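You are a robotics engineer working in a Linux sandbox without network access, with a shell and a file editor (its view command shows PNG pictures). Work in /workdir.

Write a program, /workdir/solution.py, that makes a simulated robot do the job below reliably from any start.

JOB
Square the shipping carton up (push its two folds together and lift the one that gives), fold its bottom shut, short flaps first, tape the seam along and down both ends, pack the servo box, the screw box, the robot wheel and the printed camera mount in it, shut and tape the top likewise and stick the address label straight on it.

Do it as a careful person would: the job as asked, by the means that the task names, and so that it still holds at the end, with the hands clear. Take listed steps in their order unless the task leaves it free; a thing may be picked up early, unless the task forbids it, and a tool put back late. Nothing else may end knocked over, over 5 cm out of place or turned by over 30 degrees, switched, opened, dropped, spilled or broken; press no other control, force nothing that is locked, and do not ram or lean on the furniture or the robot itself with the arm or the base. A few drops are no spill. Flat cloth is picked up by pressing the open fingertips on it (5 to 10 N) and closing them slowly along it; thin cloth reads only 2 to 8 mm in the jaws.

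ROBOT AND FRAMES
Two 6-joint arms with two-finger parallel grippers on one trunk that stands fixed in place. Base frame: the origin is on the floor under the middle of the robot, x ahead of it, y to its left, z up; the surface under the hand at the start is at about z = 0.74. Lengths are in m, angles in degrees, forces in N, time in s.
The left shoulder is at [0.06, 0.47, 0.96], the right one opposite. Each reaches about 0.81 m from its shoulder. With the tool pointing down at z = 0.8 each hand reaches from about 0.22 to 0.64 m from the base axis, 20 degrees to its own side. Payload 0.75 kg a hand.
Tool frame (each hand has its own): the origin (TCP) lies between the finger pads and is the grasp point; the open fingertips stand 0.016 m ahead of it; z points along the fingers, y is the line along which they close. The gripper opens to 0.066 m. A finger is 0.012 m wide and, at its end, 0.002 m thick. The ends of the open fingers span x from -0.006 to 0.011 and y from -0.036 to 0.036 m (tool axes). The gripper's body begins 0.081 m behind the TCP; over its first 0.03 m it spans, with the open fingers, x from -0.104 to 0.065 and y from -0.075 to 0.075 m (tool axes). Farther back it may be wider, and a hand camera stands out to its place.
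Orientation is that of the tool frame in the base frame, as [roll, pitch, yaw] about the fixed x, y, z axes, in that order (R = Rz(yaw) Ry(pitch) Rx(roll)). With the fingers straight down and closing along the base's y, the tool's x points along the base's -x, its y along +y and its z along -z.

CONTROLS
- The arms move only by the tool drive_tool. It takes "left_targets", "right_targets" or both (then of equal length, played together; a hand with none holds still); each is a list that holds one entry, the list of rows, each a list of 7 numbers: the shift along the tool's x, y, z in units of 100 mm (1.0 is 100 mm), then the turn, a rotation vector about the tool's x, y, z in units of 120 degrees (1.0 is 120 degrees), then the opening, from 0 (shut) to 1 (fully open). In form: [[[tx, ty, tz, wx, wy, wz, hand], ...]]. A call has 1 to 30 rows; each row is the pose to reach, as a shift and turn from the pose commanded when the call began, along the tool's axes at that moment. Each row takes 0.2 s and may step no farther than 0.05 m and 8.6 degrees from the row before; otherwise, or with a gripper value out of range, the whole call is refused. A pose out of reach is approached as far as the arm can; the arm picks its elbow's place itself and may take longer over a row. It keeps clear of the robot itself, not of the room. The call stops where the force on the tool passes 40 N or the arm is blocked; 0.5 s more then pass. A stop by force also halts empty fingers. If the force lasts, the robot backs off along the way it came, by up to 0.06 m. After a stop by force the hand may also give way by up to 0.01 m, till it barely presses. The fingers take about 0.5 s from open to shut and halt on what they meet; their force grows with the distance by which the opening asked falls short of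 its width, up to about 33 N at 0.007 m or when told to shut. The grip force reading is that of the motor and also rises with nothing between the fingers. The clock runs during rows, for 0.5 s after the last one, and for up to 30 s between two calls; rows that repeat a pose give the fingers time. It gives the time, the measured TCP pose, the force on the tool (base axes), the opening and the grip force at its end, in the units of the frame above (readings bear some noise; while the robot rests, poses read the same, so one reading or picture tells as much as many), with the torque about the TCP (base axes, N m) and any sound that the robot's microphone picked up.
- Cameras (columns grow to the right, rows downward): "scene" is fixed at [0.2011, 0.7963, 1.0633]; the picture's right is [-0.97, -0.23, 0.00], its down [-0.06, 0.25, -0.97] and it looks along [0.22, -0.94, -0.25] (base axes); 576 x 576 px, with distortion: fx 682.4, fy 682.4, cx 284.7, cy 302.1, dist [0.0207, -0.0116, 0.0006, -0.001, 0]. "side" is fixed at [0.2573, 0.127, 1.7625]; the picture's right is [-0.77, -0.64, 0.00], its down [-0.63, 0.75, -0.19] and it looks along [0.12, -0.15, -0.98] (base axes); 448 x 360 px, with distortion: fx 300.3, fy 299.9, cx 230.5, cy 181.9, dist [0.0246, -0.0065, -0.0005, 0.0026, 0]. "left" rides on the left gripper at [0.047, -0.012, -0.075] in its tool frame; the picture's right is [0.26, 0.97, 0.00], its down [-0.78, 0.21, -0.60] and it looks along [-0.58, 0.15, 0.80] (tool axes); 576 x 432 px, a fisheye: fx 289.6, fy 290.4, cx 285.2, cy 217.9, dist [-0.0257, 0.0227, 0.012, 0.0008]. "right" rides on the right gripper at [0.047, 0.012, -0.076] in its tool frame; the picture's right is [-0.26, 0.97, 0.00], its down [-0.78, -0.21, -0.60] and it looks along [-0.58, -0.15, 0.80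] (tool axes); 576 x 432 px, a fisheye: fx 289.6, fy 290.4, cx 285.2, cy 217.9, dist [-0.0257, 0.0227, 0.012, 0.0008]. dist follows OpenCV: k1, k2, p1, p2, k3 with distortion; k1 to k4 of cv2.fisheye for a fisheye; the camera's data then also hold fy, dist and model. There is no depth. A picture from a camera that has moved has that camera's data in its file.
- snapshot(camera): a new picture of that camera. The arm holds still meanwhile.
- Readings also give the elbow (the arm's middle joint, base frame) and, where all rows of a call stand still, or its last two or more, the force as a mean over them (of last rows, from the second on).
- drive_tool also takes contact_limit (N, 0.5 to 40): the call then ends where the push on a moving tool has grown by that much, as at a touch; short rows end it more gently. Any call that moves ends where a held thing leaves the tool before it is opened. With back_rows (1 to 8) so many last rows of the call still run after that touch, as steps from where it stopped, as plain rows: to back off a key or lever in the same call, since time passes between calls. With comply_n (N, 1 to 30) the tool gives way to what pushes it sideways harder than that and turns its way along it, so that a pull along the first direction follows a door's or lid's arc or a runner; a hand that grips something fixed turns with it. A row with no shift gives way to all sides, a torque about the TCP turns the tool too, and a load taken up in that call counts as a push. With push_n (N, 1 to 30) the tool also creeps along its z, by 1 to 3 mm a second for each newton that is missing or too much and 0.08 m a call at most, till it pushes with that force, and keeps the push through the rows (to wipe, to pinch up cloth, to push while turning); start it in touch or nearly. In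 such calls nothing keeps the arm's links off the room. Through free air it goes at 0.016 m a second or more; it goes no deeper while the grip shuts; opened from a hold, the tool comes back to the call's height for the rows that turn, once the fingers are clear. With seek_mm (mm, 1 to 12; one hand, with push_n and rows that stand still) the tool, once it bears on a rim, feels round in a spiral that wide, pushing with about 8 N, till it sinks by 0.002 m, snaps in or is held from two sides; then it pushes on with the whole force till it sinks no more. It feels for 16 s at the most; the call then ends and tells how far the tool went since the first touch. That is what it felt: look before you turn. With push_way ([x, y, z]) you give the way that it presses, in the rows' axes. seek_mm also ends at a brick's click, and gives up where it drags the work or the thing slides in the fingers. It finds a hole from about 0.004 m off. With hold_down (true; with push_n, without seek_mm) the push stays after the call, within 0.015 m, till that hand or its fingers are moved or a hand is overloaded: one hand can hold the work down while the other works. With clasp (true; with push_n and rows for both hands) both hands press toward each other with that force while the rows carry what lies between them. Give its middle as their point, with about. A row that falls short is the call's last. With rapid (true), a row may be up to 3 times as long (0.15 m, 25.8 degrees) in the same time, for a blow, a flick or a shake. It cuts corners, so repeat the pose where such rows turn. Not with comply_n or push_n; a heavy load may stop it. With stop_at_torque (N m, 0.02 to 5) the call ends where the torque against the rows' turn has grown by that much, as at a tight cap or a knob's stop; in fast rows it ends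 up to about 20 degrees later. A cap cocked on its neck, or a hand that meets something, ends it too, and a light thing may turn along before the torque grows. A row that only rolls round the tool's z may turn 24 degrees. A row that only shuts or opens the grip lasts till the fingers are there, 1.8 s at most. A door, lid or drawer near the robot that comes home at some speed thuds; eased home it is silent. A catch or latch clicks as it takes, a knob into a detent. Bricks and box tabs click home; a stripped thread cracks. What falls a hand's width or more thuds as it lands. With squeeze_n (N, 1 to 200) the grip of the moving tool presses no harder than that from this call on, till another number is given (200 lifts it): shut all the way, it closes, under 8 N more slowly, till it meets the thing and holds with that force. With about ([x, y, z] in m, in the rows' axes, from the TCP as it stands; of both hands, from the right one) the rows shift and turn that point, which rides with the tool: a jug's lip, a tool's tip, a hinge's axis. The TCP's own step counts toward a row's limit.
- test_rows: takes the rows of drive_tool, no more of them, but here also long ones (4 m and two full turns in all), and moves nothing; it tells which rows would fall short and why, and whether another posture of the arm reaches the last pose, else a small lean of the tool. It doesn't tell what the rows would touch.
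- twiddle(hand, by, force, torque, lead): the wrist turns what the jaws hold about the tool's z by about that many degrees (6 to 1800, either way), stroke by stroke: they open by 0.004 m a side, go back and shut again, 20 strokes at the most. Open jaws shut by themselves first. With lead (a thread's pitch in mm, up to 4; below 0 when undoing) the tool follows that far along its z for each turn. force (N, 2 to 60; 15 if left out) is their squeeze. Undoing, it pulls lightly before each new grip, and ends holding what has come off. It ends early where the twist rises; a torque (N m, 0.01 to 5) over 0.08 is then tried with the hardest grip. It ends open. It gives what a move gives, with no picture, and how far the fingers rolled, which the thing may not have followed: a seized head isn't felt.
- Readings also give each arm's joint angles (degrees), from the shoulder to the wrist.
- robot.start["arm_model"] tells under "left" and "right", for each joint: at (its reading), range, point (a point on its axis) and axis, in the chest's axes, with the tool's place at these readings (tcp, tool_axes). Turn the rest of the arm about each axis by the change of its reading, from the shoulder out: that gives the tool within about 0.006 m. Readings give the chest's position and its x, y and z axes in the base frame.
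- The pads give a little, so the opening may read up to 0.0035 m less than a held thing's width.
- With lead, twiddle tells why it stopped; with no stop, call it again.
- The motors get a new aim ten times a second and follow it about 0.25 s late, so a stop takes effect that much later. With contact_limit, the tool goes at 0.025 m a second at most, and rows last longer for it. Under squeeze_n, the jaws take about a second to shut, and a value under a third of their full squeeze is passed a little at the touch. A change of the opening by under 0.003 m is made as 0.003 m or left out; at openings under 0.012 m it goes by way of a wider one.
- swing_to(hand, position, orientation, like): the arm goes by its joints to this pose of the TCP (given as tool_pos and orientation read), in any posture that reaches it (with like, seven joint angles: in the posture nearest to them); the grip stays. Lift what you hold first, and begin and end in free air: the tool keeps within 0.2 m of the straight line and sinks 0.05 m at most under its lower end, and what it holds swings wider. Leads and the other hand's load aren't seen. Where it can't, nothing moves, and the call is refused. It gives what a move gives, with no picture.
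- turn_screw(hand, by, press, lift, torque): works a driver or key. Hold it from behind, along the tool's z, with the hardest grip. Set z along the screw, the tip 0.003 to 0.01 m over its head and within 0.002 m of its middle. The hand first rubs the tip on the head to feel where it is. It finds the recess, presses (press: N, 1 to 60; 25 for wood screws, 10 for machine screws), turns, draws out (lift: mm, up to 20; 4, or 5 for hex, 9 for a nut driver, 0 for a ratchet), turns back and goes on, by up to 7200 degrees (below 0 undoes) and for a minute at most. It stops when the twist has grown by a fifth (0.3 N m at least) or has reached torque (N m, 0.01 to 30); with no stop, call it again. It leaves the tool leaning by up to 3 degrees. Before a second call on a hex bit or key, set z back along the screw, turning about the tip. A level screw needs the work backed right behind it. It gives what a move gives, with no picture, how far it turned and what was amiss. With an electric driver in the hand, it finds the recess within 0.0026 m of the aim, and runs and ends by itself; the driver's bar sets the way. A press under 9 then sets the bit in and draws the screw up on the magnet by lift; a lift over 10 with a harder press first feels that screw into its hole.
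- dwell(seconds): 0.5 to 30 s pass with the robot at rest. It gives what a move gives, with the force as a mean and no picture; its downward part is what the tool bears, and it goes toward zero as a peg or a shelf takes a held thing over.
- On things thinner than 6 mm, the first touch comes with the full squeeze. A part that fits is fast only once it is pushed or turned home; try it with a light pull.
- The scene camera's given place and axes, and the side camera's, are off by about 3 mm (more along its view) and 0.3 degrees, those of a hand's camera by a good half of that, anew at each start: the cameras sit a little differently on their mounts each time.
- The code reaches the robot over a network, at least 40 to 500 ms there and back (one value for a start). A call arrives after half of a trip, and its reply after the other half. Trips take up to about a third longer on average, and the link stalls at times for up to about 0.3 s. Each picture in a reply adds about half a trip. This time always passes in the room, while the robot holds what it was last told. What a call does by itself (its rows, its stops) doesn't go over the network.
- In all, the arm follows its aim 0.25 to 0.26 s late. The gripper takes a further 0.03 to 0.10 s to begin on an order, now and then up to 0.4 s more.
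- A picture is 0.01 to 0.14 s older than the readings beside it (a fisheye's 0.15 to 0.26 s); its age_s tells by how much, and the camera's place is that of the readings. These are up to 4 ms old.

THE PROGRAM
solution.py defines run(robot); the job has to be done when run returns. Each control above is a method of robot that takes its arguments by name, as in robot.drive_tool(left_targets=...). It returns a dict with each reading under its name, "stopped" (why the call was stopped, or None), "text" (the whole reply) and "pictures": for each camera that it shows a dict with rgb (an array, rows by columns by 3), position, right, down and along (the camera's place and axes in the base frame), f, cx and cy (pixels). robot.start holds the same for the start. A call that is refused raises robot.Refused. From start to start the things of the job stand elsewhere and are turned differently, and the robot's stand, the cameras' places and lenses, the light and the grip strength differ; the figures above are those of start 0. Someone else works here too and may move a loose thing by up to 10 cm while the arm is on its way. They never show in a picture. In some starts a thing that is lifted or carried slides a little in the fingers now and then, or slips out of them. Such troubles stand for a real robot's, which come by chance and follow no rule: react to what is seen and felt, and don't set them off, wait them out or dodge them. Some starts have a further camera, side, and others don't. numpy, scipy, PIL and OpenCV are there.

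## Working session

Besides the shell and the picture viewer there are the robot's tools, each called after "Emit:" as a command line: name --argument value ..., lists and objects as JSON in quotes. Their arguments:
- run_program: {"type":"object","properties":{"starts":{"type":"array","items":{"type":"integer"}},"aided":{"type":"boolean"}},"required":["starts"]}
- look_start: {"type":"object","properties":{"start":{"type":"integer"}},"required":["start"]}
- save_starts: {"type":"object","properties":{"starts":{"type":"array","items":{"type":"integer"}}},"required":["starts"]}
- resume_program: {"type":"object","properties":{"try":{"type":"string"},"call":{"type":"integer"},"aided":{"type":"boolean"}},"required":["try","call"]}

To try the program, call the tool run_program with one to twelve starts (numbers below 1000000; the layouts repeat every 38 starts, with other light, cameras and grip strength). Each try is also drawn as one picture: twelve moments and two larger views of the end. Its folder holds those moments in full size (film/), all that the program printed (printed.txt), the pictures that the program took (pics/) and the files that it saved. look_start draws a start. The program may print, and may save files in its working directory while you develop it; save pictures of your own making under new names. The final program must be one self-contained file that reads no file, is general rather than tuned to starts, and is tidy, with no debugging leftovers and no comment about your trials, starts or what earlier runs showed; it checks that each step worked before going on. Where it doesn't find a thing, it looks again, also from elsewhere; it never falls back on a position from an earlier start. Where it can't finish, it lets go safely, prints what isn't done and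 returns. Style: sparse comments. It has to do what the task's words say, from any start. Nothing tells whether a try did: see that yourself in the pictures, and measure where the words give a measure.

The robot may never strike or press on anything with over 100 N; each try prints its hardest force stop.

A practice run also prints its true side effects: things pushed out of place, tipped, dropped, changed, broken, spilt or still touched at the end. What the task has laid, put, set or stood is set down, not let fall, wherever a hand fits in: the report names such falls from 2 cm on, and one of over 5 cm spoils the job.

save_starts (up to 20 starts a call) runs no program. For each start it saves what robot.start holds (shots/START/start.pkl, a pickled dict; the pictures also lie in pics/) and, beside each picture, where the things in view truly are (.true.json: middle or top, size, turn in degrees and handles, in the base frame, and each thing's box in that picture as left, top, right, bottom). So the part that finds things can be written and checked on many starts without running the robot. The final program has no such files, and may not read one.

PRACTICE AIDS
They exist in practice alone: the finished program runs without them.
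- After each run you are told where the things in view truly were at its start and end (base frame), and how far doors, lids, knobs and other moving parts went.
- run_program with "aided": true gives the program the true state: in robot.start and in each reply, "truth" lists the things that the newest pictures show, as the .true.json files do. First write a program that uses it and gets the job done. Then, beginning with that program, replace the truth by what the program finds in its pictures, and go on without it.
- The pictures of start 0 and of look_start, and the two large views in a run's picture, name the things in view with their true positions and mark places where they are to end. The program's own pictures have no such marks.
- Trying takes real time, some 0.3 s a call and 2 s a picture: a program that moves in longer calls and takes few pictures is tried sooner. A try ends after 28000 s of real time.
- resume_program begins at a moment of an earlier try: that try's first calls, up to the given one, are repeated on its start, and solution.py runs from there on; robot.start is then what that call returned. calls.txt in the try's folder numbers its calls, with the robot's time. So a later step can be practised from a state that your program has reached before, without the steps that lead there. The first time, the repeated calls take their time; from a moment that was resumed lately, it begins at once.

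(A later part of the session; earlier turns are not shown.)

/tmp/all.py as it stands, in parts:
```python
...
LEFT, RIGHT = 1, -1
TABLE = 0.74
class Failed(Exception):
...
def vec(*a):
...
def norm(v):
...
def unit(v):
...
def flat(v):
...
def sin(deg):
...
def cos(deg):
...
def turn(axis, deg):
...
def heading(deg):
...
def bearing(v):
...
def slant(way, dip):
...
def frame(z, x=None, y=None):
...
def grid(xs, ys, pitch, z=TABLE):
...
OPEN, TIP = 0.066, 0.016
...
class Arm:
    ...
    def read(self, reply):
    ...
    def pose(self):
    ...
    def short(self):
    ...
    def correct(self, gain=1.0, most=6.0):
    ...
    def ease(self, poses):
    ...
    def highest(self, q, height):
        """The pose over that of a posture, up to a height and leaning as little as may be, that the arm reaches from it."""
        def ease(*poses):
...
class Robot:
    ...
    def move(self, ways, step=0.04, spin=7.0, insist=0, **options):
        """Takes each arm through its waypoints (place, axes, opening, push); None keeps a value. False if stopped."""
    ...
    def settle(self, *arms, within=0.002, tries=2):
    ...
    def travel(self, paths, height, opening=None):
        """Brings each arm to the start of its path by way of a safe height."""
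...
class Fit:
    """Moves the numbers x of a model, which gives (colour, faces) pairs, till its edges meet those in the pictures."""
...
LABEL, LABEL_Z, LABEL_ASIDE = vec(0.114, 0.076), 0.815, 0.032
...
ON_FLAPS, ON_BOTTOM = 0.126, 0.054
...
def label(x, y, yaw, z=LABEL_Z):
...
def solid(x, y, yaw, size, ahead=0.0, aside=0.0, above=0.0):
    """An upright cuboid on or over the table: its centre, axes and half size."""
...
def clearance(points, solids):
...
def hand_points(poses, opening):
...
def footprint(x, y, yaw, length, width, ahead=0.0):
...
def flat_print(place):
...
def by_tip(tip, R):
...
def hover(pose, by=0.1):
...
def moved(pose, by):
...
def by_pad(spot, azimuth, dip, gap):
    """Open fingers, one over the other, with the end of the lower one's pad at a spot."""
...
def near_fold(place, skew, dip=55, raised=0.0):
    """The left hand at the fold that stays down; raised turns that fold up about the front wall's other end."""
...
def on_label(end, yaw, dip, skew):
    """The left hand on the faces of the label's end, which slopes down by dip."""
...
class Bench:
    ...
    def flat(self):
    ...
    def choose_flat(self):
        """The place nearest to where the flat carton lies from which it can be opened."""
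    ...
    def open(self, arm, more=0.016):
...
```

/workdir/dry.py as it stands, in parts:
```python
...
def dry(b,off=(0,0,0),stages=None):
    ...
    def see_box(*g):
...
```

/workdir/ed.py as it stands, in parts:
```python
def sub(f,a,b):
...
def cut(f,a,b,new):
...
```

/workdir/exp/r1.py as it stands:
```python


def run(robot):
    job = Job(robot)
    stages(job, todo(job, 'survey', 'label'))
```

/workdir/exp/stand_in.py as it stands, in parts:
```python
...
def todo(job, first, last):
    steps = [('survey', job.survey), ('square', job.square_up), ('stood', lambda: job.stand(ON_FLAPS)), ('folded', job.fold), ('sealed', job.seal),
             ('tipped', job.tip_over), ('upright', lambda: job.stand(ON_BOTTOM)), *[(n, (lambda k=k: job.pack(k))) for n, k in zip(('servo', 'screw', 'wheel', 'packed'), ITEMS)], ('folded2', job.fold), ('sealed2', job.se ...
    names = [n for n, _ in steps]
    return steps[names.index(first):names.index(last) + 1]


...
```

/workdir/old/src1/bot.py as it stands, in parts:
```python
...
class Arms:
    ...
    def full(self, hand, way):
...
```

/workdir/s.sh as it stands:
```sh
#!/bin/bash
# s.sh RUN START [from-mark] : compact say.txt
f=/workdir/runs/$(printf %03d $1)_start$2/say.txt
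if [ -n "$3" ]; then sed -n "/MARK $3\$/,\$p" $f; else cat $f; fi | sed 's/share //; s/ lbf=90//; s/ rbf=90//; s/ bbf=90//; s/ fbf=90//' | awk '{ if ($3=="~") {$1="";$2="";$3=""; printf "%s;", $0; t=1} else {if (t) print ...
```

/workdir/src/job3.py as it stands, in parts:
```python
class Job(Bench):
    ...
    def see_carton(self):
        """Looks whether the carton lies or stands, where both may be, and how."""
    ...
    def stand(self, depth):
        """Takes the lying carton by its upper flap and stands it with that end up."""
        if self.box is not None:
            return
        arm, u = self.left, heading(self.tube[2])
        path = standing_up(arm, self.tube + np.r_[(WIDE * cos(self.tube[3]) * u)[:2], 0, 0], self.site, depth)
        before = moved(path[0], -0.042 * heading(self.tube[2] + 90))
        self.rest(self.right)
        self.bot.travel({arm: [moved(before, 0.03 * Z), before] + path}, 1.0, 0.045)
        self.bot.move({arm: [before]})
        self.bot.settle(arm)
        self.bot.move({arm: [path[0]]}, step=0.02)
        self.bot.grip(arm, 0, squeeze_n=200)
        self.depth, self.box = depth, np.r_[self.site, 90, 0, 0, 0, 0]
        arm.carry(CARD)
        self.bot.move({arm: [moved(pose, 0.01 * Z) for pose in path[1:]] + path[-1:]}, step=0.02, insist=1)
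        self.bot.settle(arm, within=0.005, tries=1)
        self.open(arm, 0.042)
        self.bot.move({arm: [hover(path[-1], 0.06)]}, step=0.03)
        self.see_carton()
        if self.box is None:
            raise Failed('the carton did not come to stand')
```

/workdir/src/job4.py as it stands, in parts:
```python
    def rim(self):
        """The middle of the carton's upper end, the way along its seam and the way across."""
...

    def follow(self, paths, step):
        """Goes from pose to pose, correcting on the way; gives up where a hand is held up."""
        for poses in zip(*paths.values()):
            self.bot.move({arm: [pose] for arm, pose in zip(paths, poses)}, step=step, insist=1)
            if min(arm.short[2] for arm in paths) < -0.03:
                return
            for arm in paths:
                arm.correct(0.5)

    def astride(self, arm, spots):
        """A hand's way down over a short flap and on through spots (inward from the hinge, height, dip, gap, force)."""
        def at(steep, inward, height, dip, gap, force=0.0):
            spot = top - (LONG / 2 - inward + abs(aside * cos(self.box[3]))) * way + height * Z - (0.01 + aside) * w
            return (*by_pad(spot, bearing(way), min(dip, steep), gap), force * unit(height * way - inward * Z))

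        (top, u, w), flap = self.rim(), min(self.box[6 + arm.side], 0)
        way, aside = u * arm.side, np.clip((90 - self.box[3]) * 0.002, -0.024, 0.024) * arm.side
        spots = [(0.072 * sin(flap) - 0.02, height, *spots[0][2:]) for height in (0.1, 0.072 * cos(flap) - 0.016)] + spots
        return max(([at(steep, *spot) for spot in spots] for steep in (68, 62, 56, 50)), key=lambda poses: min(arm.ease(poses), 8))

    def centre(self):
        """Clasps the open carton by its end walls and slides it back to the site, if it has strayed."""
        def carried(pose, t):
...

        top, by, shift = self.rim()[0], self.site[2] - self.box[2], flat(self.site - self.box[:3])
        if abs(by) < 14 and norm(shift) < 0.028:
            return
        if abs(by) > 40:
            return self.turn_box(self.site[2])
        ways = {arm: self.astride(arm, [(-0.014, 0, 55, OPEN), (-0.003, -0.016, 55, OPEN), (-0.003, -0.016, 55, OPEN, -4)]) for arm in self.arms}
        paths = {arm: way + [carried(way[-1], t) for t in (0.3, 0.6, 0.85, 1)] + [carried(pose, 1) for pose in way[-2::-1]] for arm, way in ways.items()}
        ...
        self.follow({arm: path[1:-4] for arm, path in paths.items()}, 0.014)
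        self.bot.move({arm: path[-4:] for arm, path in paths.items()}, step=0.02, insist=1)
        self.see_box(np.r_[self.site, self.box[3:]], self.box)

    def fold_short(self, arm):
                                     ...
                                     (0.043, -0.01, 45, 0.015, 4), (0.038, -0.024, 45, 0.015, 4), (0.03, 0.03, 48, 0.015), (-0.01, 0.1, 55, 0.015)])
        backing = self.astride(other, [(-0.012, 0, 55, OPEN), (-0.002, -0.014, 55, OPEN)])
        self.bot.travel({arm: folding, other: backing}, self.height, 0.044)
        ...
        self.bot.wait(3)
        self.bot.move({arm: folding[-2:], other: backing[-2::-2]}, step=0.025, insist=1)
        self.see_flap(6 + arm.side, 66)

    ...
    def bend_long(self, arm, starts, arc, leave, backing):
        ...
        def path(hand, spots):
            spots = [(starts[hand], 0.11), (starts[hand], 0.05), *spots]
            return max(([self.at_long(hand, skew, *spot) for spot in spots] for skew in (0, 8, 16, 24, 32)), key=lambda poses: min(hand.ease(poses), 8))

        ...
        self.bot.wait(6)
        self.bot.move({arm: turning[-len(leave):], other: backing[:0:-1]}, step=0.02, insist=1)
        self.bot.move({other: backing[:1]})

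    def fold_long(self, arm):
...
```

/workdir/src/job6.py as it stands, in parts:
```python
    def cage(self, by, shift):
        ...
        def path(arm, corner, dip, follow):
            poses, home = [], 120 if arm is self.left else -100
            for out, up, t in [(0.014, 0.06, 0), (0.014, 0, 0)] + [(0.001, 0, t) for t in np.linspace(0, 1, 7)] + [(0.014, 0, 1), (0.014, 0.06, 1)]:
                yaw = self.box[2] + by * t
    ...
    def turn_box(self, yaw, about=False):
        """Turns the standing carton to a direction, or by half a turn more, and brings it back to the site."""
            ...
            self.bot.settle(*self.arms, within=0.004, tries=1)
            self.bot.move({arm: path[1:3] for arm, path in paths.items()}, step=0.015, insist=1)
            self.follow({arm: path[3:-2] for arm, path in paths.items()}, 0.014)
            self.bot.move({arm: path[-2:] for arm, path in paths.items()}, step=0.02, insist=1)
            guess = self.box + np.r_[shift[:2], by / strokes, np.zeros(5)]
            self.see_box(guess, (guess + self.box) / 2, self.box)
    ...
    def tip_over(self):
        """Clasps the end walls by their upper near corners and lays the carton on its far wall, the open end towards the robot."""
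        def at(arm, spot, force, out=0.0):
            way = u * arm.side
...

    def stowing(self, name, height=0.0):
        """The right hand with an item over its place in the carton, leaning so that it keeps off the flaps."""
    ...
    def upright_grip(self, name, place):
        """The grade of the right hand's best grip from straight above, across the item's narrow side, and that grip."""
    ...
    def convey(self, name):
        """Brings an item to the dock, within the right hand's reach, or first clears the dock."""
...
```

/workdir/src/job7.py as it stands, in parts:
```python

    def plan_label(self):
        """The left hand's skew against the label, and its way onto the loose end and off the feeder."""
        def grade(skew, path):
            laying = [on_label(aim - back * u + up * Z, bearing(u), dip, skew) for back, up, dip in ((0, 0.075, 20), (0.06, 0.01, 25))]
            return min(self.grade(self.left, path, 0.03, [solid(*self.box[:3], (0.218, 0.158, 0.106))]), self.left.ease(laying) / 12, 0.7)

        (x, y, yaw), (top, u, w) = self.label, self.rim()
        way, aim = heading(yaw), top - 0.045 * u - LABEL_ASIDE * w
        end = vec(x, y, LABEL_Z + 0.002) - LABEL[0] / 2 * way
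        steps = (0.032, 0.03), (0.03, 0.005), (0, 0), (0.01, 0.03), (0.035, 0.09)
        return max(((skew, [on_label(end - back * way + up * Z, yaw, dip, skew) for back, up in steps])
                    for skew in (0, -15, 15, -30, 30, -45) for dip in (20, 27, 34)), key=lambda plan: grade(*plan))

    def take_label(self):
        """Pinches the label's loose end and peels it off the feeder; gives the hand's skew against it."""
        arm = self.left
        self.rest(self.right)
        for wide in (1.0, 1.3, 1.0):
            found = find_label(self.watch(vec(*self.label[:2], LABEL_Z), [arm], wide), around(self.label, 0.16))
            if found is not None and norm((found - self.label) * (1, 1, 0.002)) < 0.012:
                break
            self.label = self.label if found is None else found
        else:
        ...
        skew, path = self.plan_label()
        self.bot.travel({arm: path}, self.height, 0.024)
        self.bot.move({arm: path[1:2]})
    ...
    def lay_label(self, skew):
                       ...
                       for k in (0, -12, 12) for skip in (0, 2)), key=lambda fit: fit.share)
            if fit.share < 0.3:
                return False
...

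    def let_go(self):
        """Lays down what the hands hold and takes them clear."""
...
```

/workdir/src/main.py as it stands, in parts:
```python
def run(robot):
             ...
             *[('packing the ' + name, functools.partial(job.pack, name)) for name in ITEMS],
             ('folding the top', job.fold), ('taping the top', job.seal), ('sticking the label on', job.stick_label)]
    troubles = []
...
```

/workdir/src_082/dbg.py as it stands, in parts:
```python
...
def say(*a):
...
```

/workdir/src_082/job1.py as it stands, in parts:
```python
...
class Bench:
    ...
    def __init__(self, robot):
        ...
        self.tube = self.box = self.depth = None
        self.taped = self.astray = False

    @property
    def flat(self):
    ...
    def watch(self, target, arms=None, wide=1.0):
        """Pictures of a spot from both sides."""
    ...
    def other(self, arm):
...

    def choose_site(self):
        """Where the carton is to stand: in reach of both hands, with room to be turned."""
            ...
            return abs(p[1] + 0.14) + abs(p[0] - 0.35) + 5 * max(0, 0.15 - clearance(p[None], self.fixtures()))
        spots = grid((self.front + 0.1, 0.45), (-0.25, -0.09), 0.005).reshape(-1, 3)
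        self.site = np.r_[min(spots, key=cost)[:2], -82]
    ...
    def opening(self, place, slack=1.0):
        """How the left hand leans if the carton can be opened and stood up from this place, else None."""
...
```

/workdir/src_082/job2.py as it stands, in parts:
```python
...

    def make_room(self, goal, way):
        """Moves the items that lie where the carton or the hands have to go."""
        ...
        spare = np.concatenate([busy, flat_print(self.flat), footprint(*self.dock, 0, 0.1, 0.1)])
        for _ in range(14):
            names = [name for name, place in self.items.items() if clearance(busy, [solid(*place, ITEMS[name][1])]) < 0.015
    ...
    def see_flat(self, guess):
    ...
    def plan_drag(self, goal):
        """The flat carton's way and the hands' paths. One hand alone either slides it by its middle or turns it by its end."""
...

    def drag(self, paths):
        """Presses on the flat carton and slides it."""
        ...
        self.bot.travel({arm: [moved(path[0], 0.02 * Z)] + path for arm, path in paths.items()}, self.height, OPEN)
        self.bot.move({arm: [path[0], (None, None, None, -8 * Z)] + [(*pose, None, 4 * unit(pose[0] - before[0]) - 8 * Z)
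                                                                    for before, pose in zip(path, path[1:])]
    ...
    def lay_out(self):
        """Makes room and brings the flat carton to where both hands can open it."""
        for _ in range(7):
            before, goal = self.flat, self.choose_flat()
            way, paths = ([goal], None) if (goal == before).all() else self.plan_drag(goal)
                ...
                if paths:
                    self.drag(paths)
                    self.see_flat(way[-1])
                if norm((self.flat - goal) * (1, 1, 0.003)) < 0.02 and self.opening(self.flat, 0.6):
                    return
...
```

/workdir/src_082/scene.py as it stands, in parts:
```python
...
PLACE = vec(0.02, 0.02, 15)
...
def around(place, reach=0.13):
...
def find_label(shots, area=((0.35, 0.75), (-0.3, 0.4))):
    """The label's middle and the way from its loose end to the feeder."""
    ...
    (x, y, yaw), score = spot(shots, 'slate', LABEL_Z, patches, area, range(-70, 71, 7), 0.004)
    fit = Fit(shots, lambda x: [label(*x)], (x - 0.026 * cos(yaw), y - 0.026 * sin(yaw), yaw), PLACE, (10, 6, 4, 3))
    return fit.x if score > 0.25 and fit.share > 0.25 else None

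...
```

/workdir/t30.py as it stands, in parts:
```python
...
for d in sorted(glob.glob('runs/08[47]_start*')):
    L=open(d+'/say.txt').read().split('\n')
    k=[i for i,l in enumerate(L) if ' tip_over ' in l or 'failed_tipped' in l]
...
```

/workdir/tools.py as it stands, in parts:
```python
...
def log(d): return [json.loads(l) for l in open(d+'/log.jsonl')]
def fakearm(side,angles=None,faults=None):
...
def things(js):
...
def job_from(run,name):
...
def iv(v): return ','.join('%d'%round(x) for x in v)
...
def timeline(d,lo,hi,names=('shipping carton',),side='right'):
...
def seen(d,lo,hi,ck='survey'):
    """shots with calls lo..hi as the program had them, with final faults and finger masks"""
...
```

```bash
cd /workdir && ./s.sh 87 86 folded | sed -n '/MARK sealed$/q;p' | grep -B2 -A1 STOP | cut -c1-170 | head -16; echo; ./s.sh 87 80 survey | sed -n '/MARK square$/q;p' | cut -c1-130 | grep -v "^[0-9]* #[0-9]* drag" | head -40
```

```text
437 #289 MARK folded
445 #292 STOP stopped in row 5 (right hand): the force on the tool passed its limit at 51 N (the reading
447 #293 STOP stopped in row 1 (right hand): the force on the tool passed its limit at 47 N (the reading
448 #294 STOP stopped in row 3 (right hand): the force on the tool passed its limit at 46 N (the reading
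449 #295 STOP stopped in row 1 (right hand): the force on the tool passed its limit at 45 N (the reading
457 #300 fit 347,-138,-96,87,50,105,53,77 0.78 (269,-131,866 -97) bbf=52 fbf=52 lbf=93 lw=88 rbf=94
--
 thud;
567 #384 fit 350,-180,-133,87,77,94,89,86 0.81 (295,-132,866 -134) lbf=92 lw=88 rbf=94
574 #387 STOP stopped in row 5 (right hand): the force on the tool passed its limit at 48 N (the reading
588 #398 fit 346,-147,-185,88,88,105,85,93 0.81 (356,-75,866 174) btf=5 lbf=92 lw=88 rbf=94

21 #14 MARK survey
40 #25 pick l robot True (0, 90) 430,264,0 438,257,792
47 #29 shift l robot True (0, 90) 475,340,0 482,335,751
50 #32 fit 427,12,-91 0.96 (430,4,742 -92) lw=2
60 #38 fit 404,-1,-93 0.94 (407,-8,742 -94) lw=2
93 #64 STOP stopped in row 3 (right hand): the arm was blocked; the commanded pose is now the measured
95 #65 STOP stopped in row 2 (right hand): the arm was blocked; the commanded pose is now the measured
96 #66 STOP stopped in row 2 (right hand): the arm was blocked; the commanded pose is now the measured
99 #67 STOP stopped in row 8 (right hand): the arm was blocked; the commanded pose is now the measured
119 #72 bend
123 #75 fit 431,-6,-81,1 0.95 (434,-15,742 -82) lw=2
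126 #78 fit 431,-5,-81 0.95 (434,-15,742 -82) lw=2
138 #85 fit 430,-5,-81 0.95 (433,-14,742 -82) lw=2
140 #88 fit 430,-5,-81 0.95 (433,-14,742 -82) lw=2
151 #94 fit 431,-5,-82 0.96 (434,-14,742 -83) lw=2
153 #97 fit 431,-5,-82 0.95 (434,-14,742 -83) lw=2
165 #104 fit 431,-4,-82 0.96 (434,-13,742 -83) lw=2
168 #107 fit 431,-4,-82 0.95 (434,-13,742 -83) lw=2
179 #114 fit 430,-3,-82 0.95 (433,-11,742 -83) lw=2
182 #117 fit 430,-3,-82 0.96 (433,-11,742 -83) lw=2
194 #124 fit 430,-2,-82 0.95 (433,-11,742 -83) lw=2
197 #127 fit 431,-3,-82 0.95 (433,-11,742 -83) lw=2
208 #134 fit 435,-2,-85 0.95 (437,-11,742 -86) lw=2
211 #137 fit 435,-2,-85 0.96 (437,-11,742 -86) lw=2
222 #144 fit 440,0,-88 0.96 (443,-9,742 -89) lw=2
222 #144 FAILED Failed('the flat carton could not be brought within reach')
222 #144 MARK failed_square
268 #173 fit 439,1,-88,1 0.91 (443,-9,742 -89) lw=2
271 #176 fit 440,0,-88 0.94 (443,-9,742 -89) lw=2
282 #183 fit 447,5,-90 0.97 (450,-4,742 -91) lw=2
285 #186 fit 447,5,-91 0.94 (450,-4,742 -91) lw=2
296 #193 fit 426,-11,-81 0.93 (429,-19,742 -82) lw=2
298 #196 fit 426,-10,-81 0.96 (429,-19,742 -82) lw=2
310 #203 fit 422,-11,-80 0.97 (425,-20,742 -81) lw=2
327 #215 pick l servo True (0, 90) 335,171,2 339,166,795
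330 #216 STOP stopped in row 5 (left hand): the held thing left the tool; the commanded pose is now the 
330 #216 FAILED Failed('something slipped out of the left hand') line 2275, in _moved line 409, in move line 437, in play line 449
375 #245 fit 422,-12,-80,1 0.95 (425,-20,742 -81) lw=2
394 #257 pick l servo True (0, 90) 321,188,1 329,182,795
399 #261 shift l servo True (0, 90) 275,240,0 281,237,754
```

```bash
cd /workdir && python3 - <<'E'
from tools import *
d='runs/087_start86'
timeline(d,291,296,('shipping carton',),'right')
timeline(d,379,382,('shipping carton',),'right');timeline(d,386,388,('shipping carton',),'right')
print([ (j['n'],j['heard']) for j in log(d) if 'thud' in (j['heard'] or '')])
d='runs/087_start80'
timeline(d,58,67,('shipping carton',),'right')
timeline(d,79,83,('shipping carton',),'right'); timeline(d,79,83,('shipping carton',),'left')
b=job_from('087_start80','failed_square'); g=b.choose_flat(); print(b.flat,g,b.label,b.gun)
E
```

```text
291 393,-267,956 q 21,11,98,21,75,-112 sh 0,0,0 F -8,-3,-2 267,-141,866,-102 bbf=53 fbf=52 rbf=95 
292 399,-268,929 q 20,13,102,23,69,-114 sh -15,12,-32 F 0,0,4 276,-143,868,-102 bbf=53 fbf=52 rbf=95 STOP
293 402,-269,930 q 20,12,103,22,67,-113 sh -17,13,-33 F -2,-1,3 278,-144,868,-102 bbf=53 fbf=52 rbf=95 STOP
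294 403,-269,929 q 20,13,102,22,68,-114 sh -15,17,-33 F -3,-3,4 280,-144,867,-102 bbf=53 fbf=52 rbf=95 STOP
295 406,-270,929 q 20,13,102,22,67,-114 sh -18,18,-33 F 0,-1,5 283,-145,867,-102 bbf=53 fbf=52 rbf=95 STOP
296 412,-263,927 q 21,14,100,22,67,-115 sh -21,15,-31 F -9,-16,33 286,-143,866,-101 bbf=53 fbf=52 ftf=-3 rbf=95 
379 311,-240,895 q 34,-2,130,24,39,-68 sh 1,-2,1 F 4,0,-1 317,-71,870,-148 rbf=94 
380 294,-233,895 q 39,-5,133,20,35,-51 sh 2,-1,2 F 3,0,-1 327,-67,871,-157 rbf=94 
381 291,-243,957 q 38,-14,129,15,47,-46 sh 1,-3,-1 F 0,0,-6 315,-74,932,-153 rbf=94 
382 262,-237,1154 q 50,-20,94,-2,86,-1 sh 2,0,-5 F -3,-4,-5 295,-132,866,-134 rbf=94 
386 333,-300,955 q 20,-8,123,24,59,-87 sh -1,0,2 F 1,0,4 295,-132,866,-134 rbf=94 
387 340,-298,927 q 19,-5,127,28,52,-90 sh -7,11,-31 F -2,-1,1 303,-127,866,-134 rbf=94 STOP
388 337,-292,903 q 21,-2,127,26,48,-90 sh -5,4,-7 F 0,-5,8 311,-125,869,-137 rbf=94 
[(382, 'heard: thud'), (383, 'heard: thud'), (384, 'heard: thud'), (492, 'heard: thud'), (493, 'heard: thud'), (494, 'heard: thud')]
58 390,-253,803 q 24,21,117,28,39,3 sh 3,-3,1 F -2,-11,-6 408,-1,755,-94  
59 392,-251,816 q 25,19,116,26,41,6 sh 1,1,1 F -1,-11,-5 409,0,759,-94  
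60 396,-247,830 q 25,18,115,24,43,9 sh -2,6,1 F -1,-11,-3 410,1,763,-93  
61 400,-241,845 q 26,17,113,23,45,12 sh -6,12,1 F -2,-14,-3 414,4,767,-93  
62 407,-232,863 q 27,16,110,20,48,17 sh -12,22,-1 F -1,-17,-1 418,10,772,-92  
63 421,-225,876 q 27,17,105,17,51,21 sh -25,41,2 F -9,-29,7 424,14,776,-90  
64 426,-222,877 q 27,18,103,17,52,22 sh -29,67,11 F 6,3,-1 426,16,776,-89  STOP
65 440,-214,895 q 28,18,100,15,53,26 sh -43,59,-6 F 4,2,0 432,20,782,-87  STOP
66 441,-213,895 q 28,18,100,15,53,26 sh -43,58,-6 F 5,3,1 432,20,782,-87  STOP
67 456,-208,904 q 28,19,96,14,54,30 sh -57,83,-11 F 8,4,0 437,16,761,-85  STOP
79 469,-212,797 q 32,36,88,-2,55,-9 sh -4,-1,-12 F 2,1,3 434,-15,742,-82  
80 399,-220,769 q 36,31,105,-2,45,10 sh 2,-5,-4 F 7,5,-5 434,-15,742,-82  
81 401,-223,768 q 36,31,105,-3,44,10 sh 0,-1,-3 F 1,1,2 434,-15,742,-82  
82 407,-222,827 q 35,24,103,-3,52,9 sh -6,-1,-9 F 0,-1,-5 433,-14,742,-82  
83 330,-180,981 q 47,-3,110,-2,56,0 sh -1,-1,-8 F 6,7,2 433,-14,742,-82  
79 424,51,796 q 50,49,63,-1,62,12 sh -3,3,-11 F 1,-2,2 434,-15,742,-82  
80 426,40,773 q 50,54,59,0,62,-3 sh -1,5,-8 F -9,11,2 434,-15,742,-82  
81 422,43,767 q 50,54,59,1,62,-3 sh 3,2,-2 F 2,-2,4 434,-15,742,-82  
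82 423,43,821 q 50,49,58,1,68,-4 sh -1,0,-5 F 1,0,-4 433,-14,742,-82  
83 346,17,975 q 59,24,75,0,61,4 sh 1,-2,-2 F 7,-12,1 433,-14,742,-82  
[  0.4404  -0.0002 -88.0641] [  0.42   -0.015 -95.   ] [  0.5589   0.2729 -30.6623] [ 0.451  -0.3737 15.4984]
```

```bash
cd /workdir && cat > t36.py <<'E'
from tools import *
for d in sorted(glob.glob('runs/08[247]_start*')):
    L=log(d); byn={j['n']:j for j in L if not j['pic']}; out=[]
    for l in open(d+'/say.txt'):
        w=l.split()
        if len(w)>2 and w[2]=='drag':
            n=int(w[1][1:]); o=''
            js=[byn[k] for k in range(n-4,n+1) if k in byn]
            for side,S in (('left',LEFT),('right',RIGHT)):
                P=[fakearm(S,j[side]['angles'],j[side]['faults']).pose for j in js]
                low=[k for k,p in enumerate(P) if p[0][2]<0.782]
                if not low or low[0]==0: continue
                c0,c1=(things([js[k]]).get('shipping carton') for k in (low[0]-1,low[-1]))
                if not c0 or not c1: continue
                p0,p1=P[low[0]-1][0],P[low[-1]][0]
                m=np.array(c1['centre'])+turn(Z,c1['yaw']-c0['yaw'])@(p0-c0['centre'])-p0
                h=flat(p1-p0); o+='%s%d/%d@%d,z%d '%(side[0],flat(m)@unit(h)*1000,norm(h)*1000,math.degrees(math.asin(-P[low[0]][1][2,2])),js[low[0]][side]['short'][2]*1000)
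            out.append(o)
    if out: print(d[5:].replace('_start','/'),'|'.join(out[:4]))
print()
for d in sorted(glob.glob('runs/08[247]_start*')):
    ev=[];prev=''
    for j in log(d):
        if not j['pic'] and 'thud' in (j['heard'] or '') and 'thud' not in prev: ev.append(j['n'])
        if not j['pic']: prev=j['heard'] or ''
    S=[l.split() for l in open(d+'/say.txt')]
    o=[]
    for n in ev:
        nxt=next((w for w in S if len(w)>2 and int(w[1][1:])>=n and w[2] not in('~','STOP','fit')),['','',''])
        if nxt[2]!='FAILED': o.append('%d:%s'%(n,nxt[2]))
    if o: print(d[5:],*o,end='; ')
E
python3 t36.py
```

```text
082/25 l14/16@87,z-1 r47/57@87,z-2 
082/26 l79/78@69,z-4 r51/57@87,z-4 
082/27 l45/45@77,z-1 r29/27@87,z-2 
082/28 r104/107@87,z-3 
082/29 l100/100@61,z-7 r74/77@87,z-5 |l9/10@87,z-3 r26/27@86,z-4 
082/32 l19/23@60,z-7 r19/28@87,z-1 
082/33 l27/35@77,z-5 r6/25@87,z-4 
082/34 l63/66@87,z0 r73/74@87,z-2 
084/10 r55/65@87,z-3 
084/16 l38/39@78,z-2 r41/39@87,z-1 
084/18 r128/149@87,z0 |r27/30@87,z-4 
084/22 r51/54@87,z-3 
084/36 r50/64@87,z-1 |l26/28@69,z-4 r17/15@87,z-1 
084/64 l78/79@69,z-5 r52/56@87,z-4 
084/66 r106/110@87,z-3 
084/67 l97/99@61,z-7 r75/76@87,z-5 
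084/71 l32/33@77,z-4 r26/25@87,z-2 
084/72 l63/64@87,z0 r73/74@87,z-3 
084/8 r89/101@87,z-3 |r118/145@87,z0 
087/102 l77/77@69,z-5 r51/56@87,z-4 
087/109 l35/33@69,z-6 r30/28@87,z-2 
087/30 r64/69@87,z-2 
087/76 l94/93@77,z-1 r23/28@87,z-1 
087/78 r56/68@87,z-1 |r24/34@87,z0 |r17/23@87,z-1 |r20/23@87,z-1 
087/79 l33/34@87,z-1 r23/23@87,z-1 
087/80 l22/24@87,z-1 r31/37@87,z-1 |l0/7@86,z-8 r0/68@87,z-3 |l0/14@87,z-3 r2/70@87,z-2 |l0/9@87,z-6 r0/62@87,z-3 
087/84 r88/101@87,z-3 |r128/145@88,z1 |r36/41@87,z-3 
087/86 r55/63@87,z-4 

082_start26 157:fold_short; 084_start66 351:hold_shut; 084_start67 860:fold_long; 087_start30 472:tip_over; 087_start86 382:hold_shut 492:tip_over; 
```

```bash
cd /workdir && cat > t37.py <<'E'
from tools import *
for d in sorted(glob.glob(sys.argv[1])):
    S=[l.split() for l in open(d+'/say.txt')]; M={w[3]:int(w[1][1:]) for w in S if len(w)>3 and w[2]=='MARK'}
    o=[];last=-9
    for j in log(d):
        c=things([j]).get('shipping carton'); n=j['n']
        if not c or j['pic']: continue
        rest=0.866 if M.get('stood',1e9)<n<M.get('tipped',1e9) else 0.792 if n>M.get('upright',1e9) else None
        if rest and c['centre'][2]>rest+0.011:
            nxt=next((w[2] for w in S if len(w)>2 and int(w[1][1:])>=n and w[2] not in('~','STOP','fit')),'')
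            if n-last>3: o.append('%d:%s'%(n,nxt[:9]))
            o[-1]+='+%d'%((c['centre'][2]-rest)*1000); last=n
    if o: print(d[5:],*o)
E
python3 t37.py 'runs/08[47]_start*'; python3 - <<'E'
from tools import *
timeline('runs/087_start86',376,381,('shipping carton',),'left')
timeline('runs/084_start66',347,351,('shipping carton',),'left');timeline('runs/084_start66',347,351,('shipping carton',),'right')
E
```

```text
084_start10 360:hold_shut+12+13
084_start16 205:bend_long+16
084_start18 199:bend_long+12
084_start22 134:fold_shor+36+83
084_start64 118:fold_shor+29 219:bend_long+17+56
084_start66 350:hold_shut+66+19+19+19+17+12 860:hold_shut+34
084_start67 241:bend_long+12 859:bend_long+75
084_start71 211:bend_long+12
087_start102 121:fold_shor+30
087_start30 471:tip_over+60
087_start84 392:hold_shut+56
087_start86 381:hold_shut+66 491:tip_over+64 517:tip_over+65
376 336,-25,894 q 58,27,91,16,29,-19 sh -7,-4,0 F -5,12,1 284,-101,869,-118 rbf=94 
377 358,-21,895 q 53,29,87,30,35,-42 sh -10,-7,-1 F -7,15,0 295,-88,869,-128 rbf=94 
378 378,-24,898 q 49,33,79,35,44,-57 sh -10,-6,-3 F -6,14,0 305,-79,871,-137 rbf=94 
379 398,-29,897 q 46,40,68,38,55,-68 sh -11,-6,-3 F -7,15,0 317,-71,870,-148 rbf=94 
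380 413,-38,898 q 44,47,53,39,66,-74 sh -8,-5,-3 F -8,15,-1 327,-67,871,-157 rbf=94 
381 402,-36,959 q 45,43,49,37,74,-70 sh 7,5,-4 F 0,1,-5 315,-74,932,-153 rbf=94 
347 424,-18,895 q 45,39,74,44,46,-98 sh -15,-11,-2 F -9,17,3 454,-114,865,106  
348 446,-25,896 q 43,46,62,42,56,-102 sh -16,-12,-3 F -8,19,4 458,-126,865,95  
349 465,-36,897 q 42,55,43,40,67,-104 sh -16,-10,-4 F -10,19,3 460,-141,865,85  
350 455,-44,953 q 42,55,33,38,76,-97 sh 3,6,0 F 3,1,-5 460,-153,932,81  
351 296,4,1126 q 64,14,64,-2,74,-3 sh 9,6,-3 F 6,-12,5 320,-100,885,90 ftf=7 
347 349,-247,896 q 31,0,127,19,39,-42 sh -2,5,1 F 8,-6,-2 454,-114,865,106  
348 332,-238,896 q 37,-2,129,11,36,-22 sh 2,2,1 F 5,-6,-1 458,-126,865,95  
349 316,-227,895 q 43,-3,130,1,34,2 sh 4,0,1 F 4,-2,-1 460,-141,865,85  
350 308,-230,959 q 44,-12,126,0,47,2 sh 3,-5,-2 F -1,-3,-6 460,-153,932,81  
351 290,-229,1155 q 46,-15,89,2,89,-2 sh 4,-4,-6 F -3,-2,-4 320,-100,885,90 ftf=7 
```

```bash
cd /workdir && cp -r src src_087 && cat > e88.py <<'E'
from ed import *
sub('src/job1.py',"""        self.taped = self.astray = False
""","""        self.taped = self.astray = False
        self.slid = 0.0
""")
sub('src/job1.py',"grid((self.front + 0.1, 0.45), (-0.25, -0.09), 0.005)","grid((min(self.front + 0.1, 0.39), 0.45), (-0.25, -0.09), 0.005)")
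cut('src/job2.py','    def make_room(self, goal, way):',"        for _ in range(14):",'''    def see_label(self):
        for wide in (1.0, 1.3, 1.0, 1.15):
            before, found = self.label, find_label(self.watch(vec(*self.label[:2], LABEL_Z), [self.left], wide), around(self.label, 0.16))
            if found is not None:
                self.label = found
                if norm((found - before) * (1, 1, 0.002)) < 0.012:
                    return
        raise Failed('the label is not on its feeder')

    def slide_feeder(self, by):
        """Pushes the label feeder to its left, or back, with an open hand."""
        arm, way = self.right if by > 0 else self.left, heading(self.label[2] + 90) * np.sign(by)
        wall = vec(*self.label[:2], TABLE + 0.03) + 0.026 * heading(self.label[2]) - 0.064 * way
        steps = (-0.018, 0.08), (-0.018, 0), (0, 0), (abs(by) / 2, 0), (abs(by), 0), (abs(by) - 0.015, 0), (abs(by) - 0.015, 0.08)
        path = max(([by_tip(wall + k * way + up * Z, frame(slant(heading(bearing(way) + skew), dip), y=np.cross(Z, way))) for k, up in steps]
                    for dip in (60, 70, 50) for skew in (0, 25, -25)), key=lambda path: min(arm.ease(path), 14))
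        self.rest(self.other(arm))
        self.bot.travel({arm: path}, self.height, OPEN)
        self.bot.settle(arm)
        self.follow({arm: path[1:-2]}, 0.012)
        self.withdraw({arm: path[-2:]})
        self.rest(arm)
        self.slid += by
        self.label = self.label + np.r_[abs(by) * way[:2], 0]

    def clear_site(self):
        """Where the label feeder leaves the carton no room, it is slid aside for the time being."""
        if self.site[1] < -0.175 and not self.slid:
            by = -0.145 - self.site[1]
            swept = footprint(*self.label[:2], self.label[2] + 90, 0.15 + by, 0.18, by / 2)
            self.clear(swept, np.concatenate([swept, flat_print(self.flat)]))
            self.slide_feeder(by)
            self.see_label()
            self.choose_site()

    def make_room(self, goal, way):
        """Clears the places where the carton or the hands have to go."""
        lean = self.opening(goal, 0.6)
        low = near_fold(goal, *lean)
        ring = [self.site[:2] + r * heading(k)[:2] for r in (0.08, 0.15) for k in range(0, 360, 12)]
        busy = np.concatenate(
            [flat_print(place) for place in way[1:] + [goal] * (len(way) > 1)]
            + [footprint(*(goal + (self.site - goal) * t), 0.24, 0.26) for t in (0.3, 0.6)]
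            + [hand_points([low, moved(low, -0.03 * heading(goal[2]))], 0) - 0.015 * Z, np.c_[ring, np.full(len(ring), TABLE)]])
        self.clear(busy, np.concatenate([busy, flat_print(self.flat), footprint(*self.dock, 0, 0.1, 0.1)]))

    def clear(self, busy, spare):
        """Moves the items that touch the busy points, or would be hard to fetch later, to places off the spare ones."""
''')
sub('src/job2.py',"def drag(self, paths):","def drag(self, paths, force):")
sub('src/job2.py',"(None, None, None, -8 * Z)] + [(*pose, None, 4 * unit(pose[0] - before[0]) - 8 * Z)","(None, None, None, -force * Z)] + [(*pose, None, force * (unit(pose[0] - before[0]) / 2 - Z))")
sub('src/job2.py',"""        for _ in range(7):
            before, goal""","""        self.clear_site()
        force = 8
        for _ in range(8):
            before, goal""")
sub('src/job2.py',"""                    self.drag(paths)
                    self.see_flat(way[-1])
""","""                    self.drag(paths, force)
                    self.see_flat(way[-1])
                    if norm((self.flat - way[-1]) * (1, 1, 0.003)) > 0.6 * norm((before - way[-1]) * (1, 1, 0.003)):
                        force = min(force + 4, 18)
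""")
FOLLOW=open('src/job4.py').read(); a=FOLLOW.index('    def follow('); b=FOLLOW.index('    def astride(')
open('src/job4.py','w').write(FOLLOW[:a]+FOLLOW[b:])
sub('src/job1.py',"    def choose_site(self):",FOLLOW[a:b]+'''    def withdraw(self, paths):
        """Takes the strain off the hands at the first pose of their paths before they go on, so that nothing comes along."""
        for arm in paths:
            arm.trim = np.zeros(6)
        self.bot.move({arm: path[:1] for arm, path in paths.items()}, step=0.02, insist=1)
        self.bot.settle(*paths, within=0.005, tries=1)
        self.bot.move({arm: path[1:] for arm, path in paths.items()}, step=0.025, insist=1)

    def choose_site(self):''')
sub('src/job3.py',"self.bot.move({arm: [hover(path[-1], 0.06)]}, step=0.03)","self.bot.move({arm: [arm.highest(arm.aim, path[-1][0][2] + 0.05)]}, step=0.03)")
sub('src/job4.py',"""self.site[2] - self.box[2], flat(self.site - self.box[:3])
        if abs(by) < 14 and norm(shift) < 0.028:""","""-90 - self.box[2], flat(self.site - self.box[:3])
        if abs(by) < 12 and norm(shift * (1, 1.3, 0)) < 0.028:""")
sub('src/job4.py',"return self.turn_box(self.site[2])","return self.turn_box(-90)")
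sub('src/job4.py',"self.bot.move({arm: path[-4:] for arm, path in paths.items()}, step=0.02, insist=1)\n        self.see_box(np.r_[self.site, self.box[3:]], self.box)",
 "self.withdraw({arm: path[-3:] for arm, path in paths.items()})\n        self.see_box(np.r_[self.site[:2], -90, self.box[3:]], self.box)")
sub('src/job4.py',"self.astride(arm, [(-0.014, 0, 55, OPEN), (-0.003, -0.016, 55, OPEN), (-0.003","self.astride(arm, [(-0.018, -0.008, 55, OPEN), (-0.003, -0.016, 55, OPEN), (-0.003")
sub('src/job4.py',"self.bot.move({arm: folding[-2:], other: backing[-2::-2]}, step=0.025, insist=1)","self.withdraw({arm: folding[-2:], other: backing[-2::-2]})")
sub('src/job4.py',"self.astride(other, [(-0.012, 0, 55, OPEN),","self.astride(other, [(-0.016, -0.004, 55, OPEN),")
sub('src/job4.py',"for skew in (0, 8, 16, 24, 32))","for skew in (0, 8, 16, 24, 32, 40))")
sub('src/job4.py',"""        self.bot.move({arm: turning[-len(leave):], other: backing[:0:-1]}, step=0.02, insist=1)
        self.bot.move({other: backing[:1]})
""","""        self.withdraw({arm: turning[-len(leave):], other: backing[-2::-1]})
""")
sub('src/job6.py',"[(0.014, 0.06, 0), (0.014, 0, 0)] + [(0.001, 0, t) for t in np.linspace(0, 1, 7)] + [(0.014, 0, 1), (0.014, 0.06, 1)]","[(0.021, 0.06, 0), (0.021, 0.016, 0)] + [(0.003, 0, t) for t in np.linspace(0, 1, 7)] + [(0.025, 0, 1), (0.025, 0.06, 1)]")
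sub('src/job6.py',"""            self.bot.move({arm: path[1:3] for arm, path in paths.items()}, step=0.015, insist=1)
            self.follow({arm: path[3:-2] for arm, path in paths.items()}, 0.014)
            self.bot.move({arm: path[-2:] for arm, path in paths.items()}, step=0.02, insist=1)
""","""            self.bot.move({arm: path[1:2] for arm, path in paths.items()}, step=0.015)
            if min(arm.short[2] for arm in self.arms) > -0.012:
                self.follow({arm: path[2:-2] for arm, path in paths.items()}, 0.014, 0.3)
                self.withdraw({arm: path[-2:] for arm, path in paths.items()})
""")
sub('src/job1.py',"def follow(self, paths, step):","def follow(self, paths, step, gain=0.5):")
sub('src/job1.py',"arm.correct(0.5)","arm.correct(gain)")
cut('src/job6.py',"        def at(arm, spot, force, out=0.0):","    def stowing(",'''        def at(arm, spot, roll, force=0.0, out=0.0):
            way = u * arm.side
            spot = spot - (0.108 + out) * way
            p, R, gap = by_pad(spot, bearing(way), 55, OPEN)
            return spot + turn(u, -roll) @ (p - spot), turn(u, -roll) @ R, gap, force * way

        if self.tube is not None:
            return
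        self.turn_box(-83)
        top, u, w = self.rim()
        corner = top - 0.06 * w - 0.02 * Z
        edge = flat(top) + (self.front + 0.025 + 0.105 * abs(u[0]) - top[0]) / w[0] * w + TABLE * Z
        reach = math.hypot(0.138, corner[2] - TABLE)
        arc = [(edge + reach * (sin(a) * w + cos(a) * Z), roll) for a, roll in ((6, 10), (16, 10), (26, 6), (36, 2), (44, -2), (50, -4))]
        lifted, hanging, end = (corner + 0.02 * Z, -10), (edge + (reach + 0.005) * Z, 8), arc[-1][0]
        self.bot.travel({arm: [at(arm, corner + 0.04 * Z, -12, 0, 0.02)] + [at(arm, *spot) for spot in [(corner, -12), hanging] + arc]
                         for arm in self.arms}, self.height, OPEN)
        self.bot.move({arm: [at(arm, corner, -12, 0, 0.015)] for arm in self.arms})
        self.bot.settle(*self.arms)
        self.tube = np.r_[(edge + (ON_FLAPS + 0.015) * w)[:2], self.box[2], 90]
        self.bot.move({arm: [at(arm, corner, -12, force) for force in (0, 4, 8, 8)] for arm in self.arms}, step=0.008)
        for _ in range(3):
            for spot, roll in [lifted, hanging] + arc:
                if not self.bot.move({arm: [at(arm, spot, roll, 8)] for arm in self.arms}, step=0.01) or max(arm.short[2] for arm in self.arms) < -0.011:
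                    lifted = vec(*spot[:2], hanging[0][2] + 0.008), 8  # its lower edge came down too far out
                    break
            else:
                break
        self.bot.move({arm: [at(arm, end, -4), at(arm, end, -4, 0, 0.022), (), at(arm, end + 0.06 * Z, 0, 0, 0.027)] for arm in self.arms}, step=0.015)
        self.see_carton()
        if self.tube is None:
            raise Failed('the carton did not tip over')

''')
cut('src/job7.py',"    def plan_label(self):","        self.bot.travel({arm: path}, self.height, 0.024)",'''    def plan_label(self):
        """The grade of the left hand's best skew against the label, that skew, and the way onto the loose end and off the feeder."""
        def plan(skew, dip):
            path = [on_label(end - back * way + up * Z, yaw, dip, skew) for back, up in ((0.032, 0.03), (0.03, 0.005), (0, 0), (0.01, 0.03), (0.035, 0.09))]
            laying = [on_label(aim - back * u + up * Z, bearing(u), 22, skew) for back, up in ((0, 0.075), (0, 0.006), (0.07, 0.012))]
            room = clearance(hand_points(path, 0.03), [solid(*self.box[:3], (0.218, 0.158, 0.106))])
            return min(self.left.ease(path) / 9, room / 0.012, self.left.ease(laying) / 15, 1), skew, path

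        (x, y, yaw), (top, u, w) = self.label, self.rim()
        way, aim = heading(yaw), top - 0.045 * u - LABEL_ASIDE * w
        end = vec(x, y, LABEL_Z + 0.002) - LABEL[0] / 2 * way
        return max((plan(skew, dip) for skew in (0, -8, 8, -15, 15, -22, -30, 30, -38) for dip in (20, 27, 34)), key=lambda plan: plan[0])

    def take_label(self):
        """Pinches the label's loose end and peels it off the feeder; gives the hand's skew against it."""
        arm = self.left
        if self.plan_label()[0] < 0.8:
            self.turn_box(-80)
        self.rest(self.right)
        self.see_label()
        _, skew, path = self.plan_label()
''')
sub('src/job7.py',"            if fit.share < 0.3:","            if fit.share < 0.3 or norm(end - aim) > 0.035:")
sub('src/job7.py',"    def let_go(self):",'''    def return_feeder(self):
        if self.slid:
            self.slide_feeder(0.02 - self.slid)

    def let_go(self):''')
sub('src/main.py',"('sticking the label on', job.stick_label)]","('sticking the label on', job.stick_label),\n             ('putting the label feeder back', job.return_feeder)]")
sub('exp/stand_in.py',"('label', job.stick_label)]","('labelled', job.stick_label), ('label', job.return_feeder)]")
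sub('src/scene.py',"""    fit = Fit(shots, lambda x: [label(*x)], (x - 0.026 * cos(yaw), y - 0.026 * sin(yaw), yaw), PLACE, (10, 6, 4, 3))
""","""    fit = max((Fit(shots, lambda x: [label(*x)], (x - back * cos(yaw), y - back * sin(yaw), yaw), PLACE, (10, 6, 4, 3))
               for back in (0.026, 0.014, 0.002, 0.038)), key=lambda fit: fit.share)
""")
E
python3 e88.py && python3 - <<'E'
from tools import *
d='runs/087_start30'; b=job_from('087_start30','sealed2')
for s,j in seen(d,1054,1060,'sealed2'): print(j['n'],find_label([s],around(b.label,0.16)))
E
cat > t34.py <<'E'
from dry import *
Job.slid=0
for r in (102,84,30,77,80): b=job_from('087_start%d'%r,'survey'); b.choose_site(); print(r,iv(b.site*1000),dry(b))
b=job_from('087_start100','survey'); bot=b.bot=Robot.__new__(Robot); bot.left,bot.right=bot.arms=b.arms
def shift(s,arm,name,grasp,target): print('shift',arm.name,name,iv(s.items[name]*1000),iv(target*1000)); s.items[name]=target
Job.shift=shift; Job.see_label=lambda s:None
b.clear_site(); print(b.label,b.site,b.slid); g=b.choose_flat(); way,paths=b.plan_drag(g); print(g,len(paths),way[-1]); b.make_room(g,way)
print(dry(b)); print(dry(b,(0.012,-0.012,-5),('fold','seal','fold2','seal2','label')))
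b.tube=None; b.depth=ON_BOTTOM; b.box=np.r_[b.site,90,-30,0,-30,0]
for n in list(b.items):
    print(n,b.upright_grip(n,b.items[n])[0]); 
    if b.upright_grip(n,b.items[n])[0]<0.3: b.convey(n)
    del b.items[n]
b.return_feeder(); print(b.label)
E
python3 t34.py
```

```text
1054 None
1057 [0.5613 0.0096 6.173 ]
1059 [0.5602 0.0101 5.9994]
102 390,-140,-82000 open:15/35 fold:19/14 seal:7/8 tip:7/31 pack:23/21 fold2:20/26 seal2:16/6 label:13/43
84 375,-140,-82000 open:14/40 fold:23/18 seal:15/14 tip:17/29 pack:13/25 fold2:20/27 seal2:9/14 label:16/28
30 350,-140,-82000 open:9/38 fold:29/22 seal:12/10 tip:23/25 pack:24/29 fold2:22/30 seal2:5/7 label:6/36
77 380,-140,-82000 open:15/34 fold:21/17 seal:15/7 tip:18/30 pack:18/23 fold2:21/27 seal2:8/7 label:23/38
80 350,-140,-82000 open:5/40 fold:28/21 seal:9/13 tip:23/25 pack:25/29 fold2:22/30 seal2:12/7 label:13/30
shift left screw box 325,65,91833 275,160,0
shift left robot wheel 438,116,0 275,20,0
shift left servo box 321,-39,38195 275,-60,240000
[ 0.42    0.0524 12.7058] [  0.345  -0.155 -82.   ] 0.09
[  0.345  -0.24  -75.   ] 1 [  0.345   -0.24   -91.8599]
shift left robot wheel 275,20,0 455,180,0
shift left servo box 275,-60,240000 535,180,0
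open:5/34 fold:26/26 seal:12/11 tip:20/23 pack:21/31 fold2:20/33 seal2:15/14 label:10/32
fold:23/25 seal:9/8 fold2:18/32 seal2:12/17 label:10/32
servo box -1
shift left servo box 535,180,0 275,40,0
screw box -1
shift left screw box 275,160,0 275,40,0
robot wheel -1
shift left robot wheel 455,180,0 275,40,0
camera mount -1
shift left camera mount 360,193,57131 275,40,150000
[ 0.4354 -0.0159 12.7058]
```

```bash
cd /workdir && python3 - <<'E'
from ed import *
sub('src/job2.py',"np.concatenate([swept, flat_print(self.flat)]))","np.concatenate([swept, flat_print(self.flat), footprint(self.dock[0], -0.03, 0, 0.2, 0.2)]))")
E
python3 t34.py | tail -18 | head -8; ./b.sh exp/stand_in.py exp/r1.py; python3 -c "import ast;ast.parse(open('solution.py').read())"
```

```text
80 350,-140,-82000 open:5/40 fold:28/21 seal:9/13 tip:23/25 pack:25/29 fold2:22/30 seal2:12/7 label:13/30
shift left screw box 325,65,91833 275,160,0
shift left robot wheel 438,116,0 535,180,30000
shift right servo box 321,-39,38195 275,0,0
[ 0.42    0.0524 12.7058] [  0.345  -0.155 -82.   ] 0.09
[  0.345  -0.24  -75.   ] 1 [  0.345   -0.24   -91.8599]
shift left servo box 275,0,0 435,180,60000
open:5/34 fold:26/26 seal:12/11 tip:20/23 pack:21/31 fold2:20/33 seal2:15/14 label:10/32
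```

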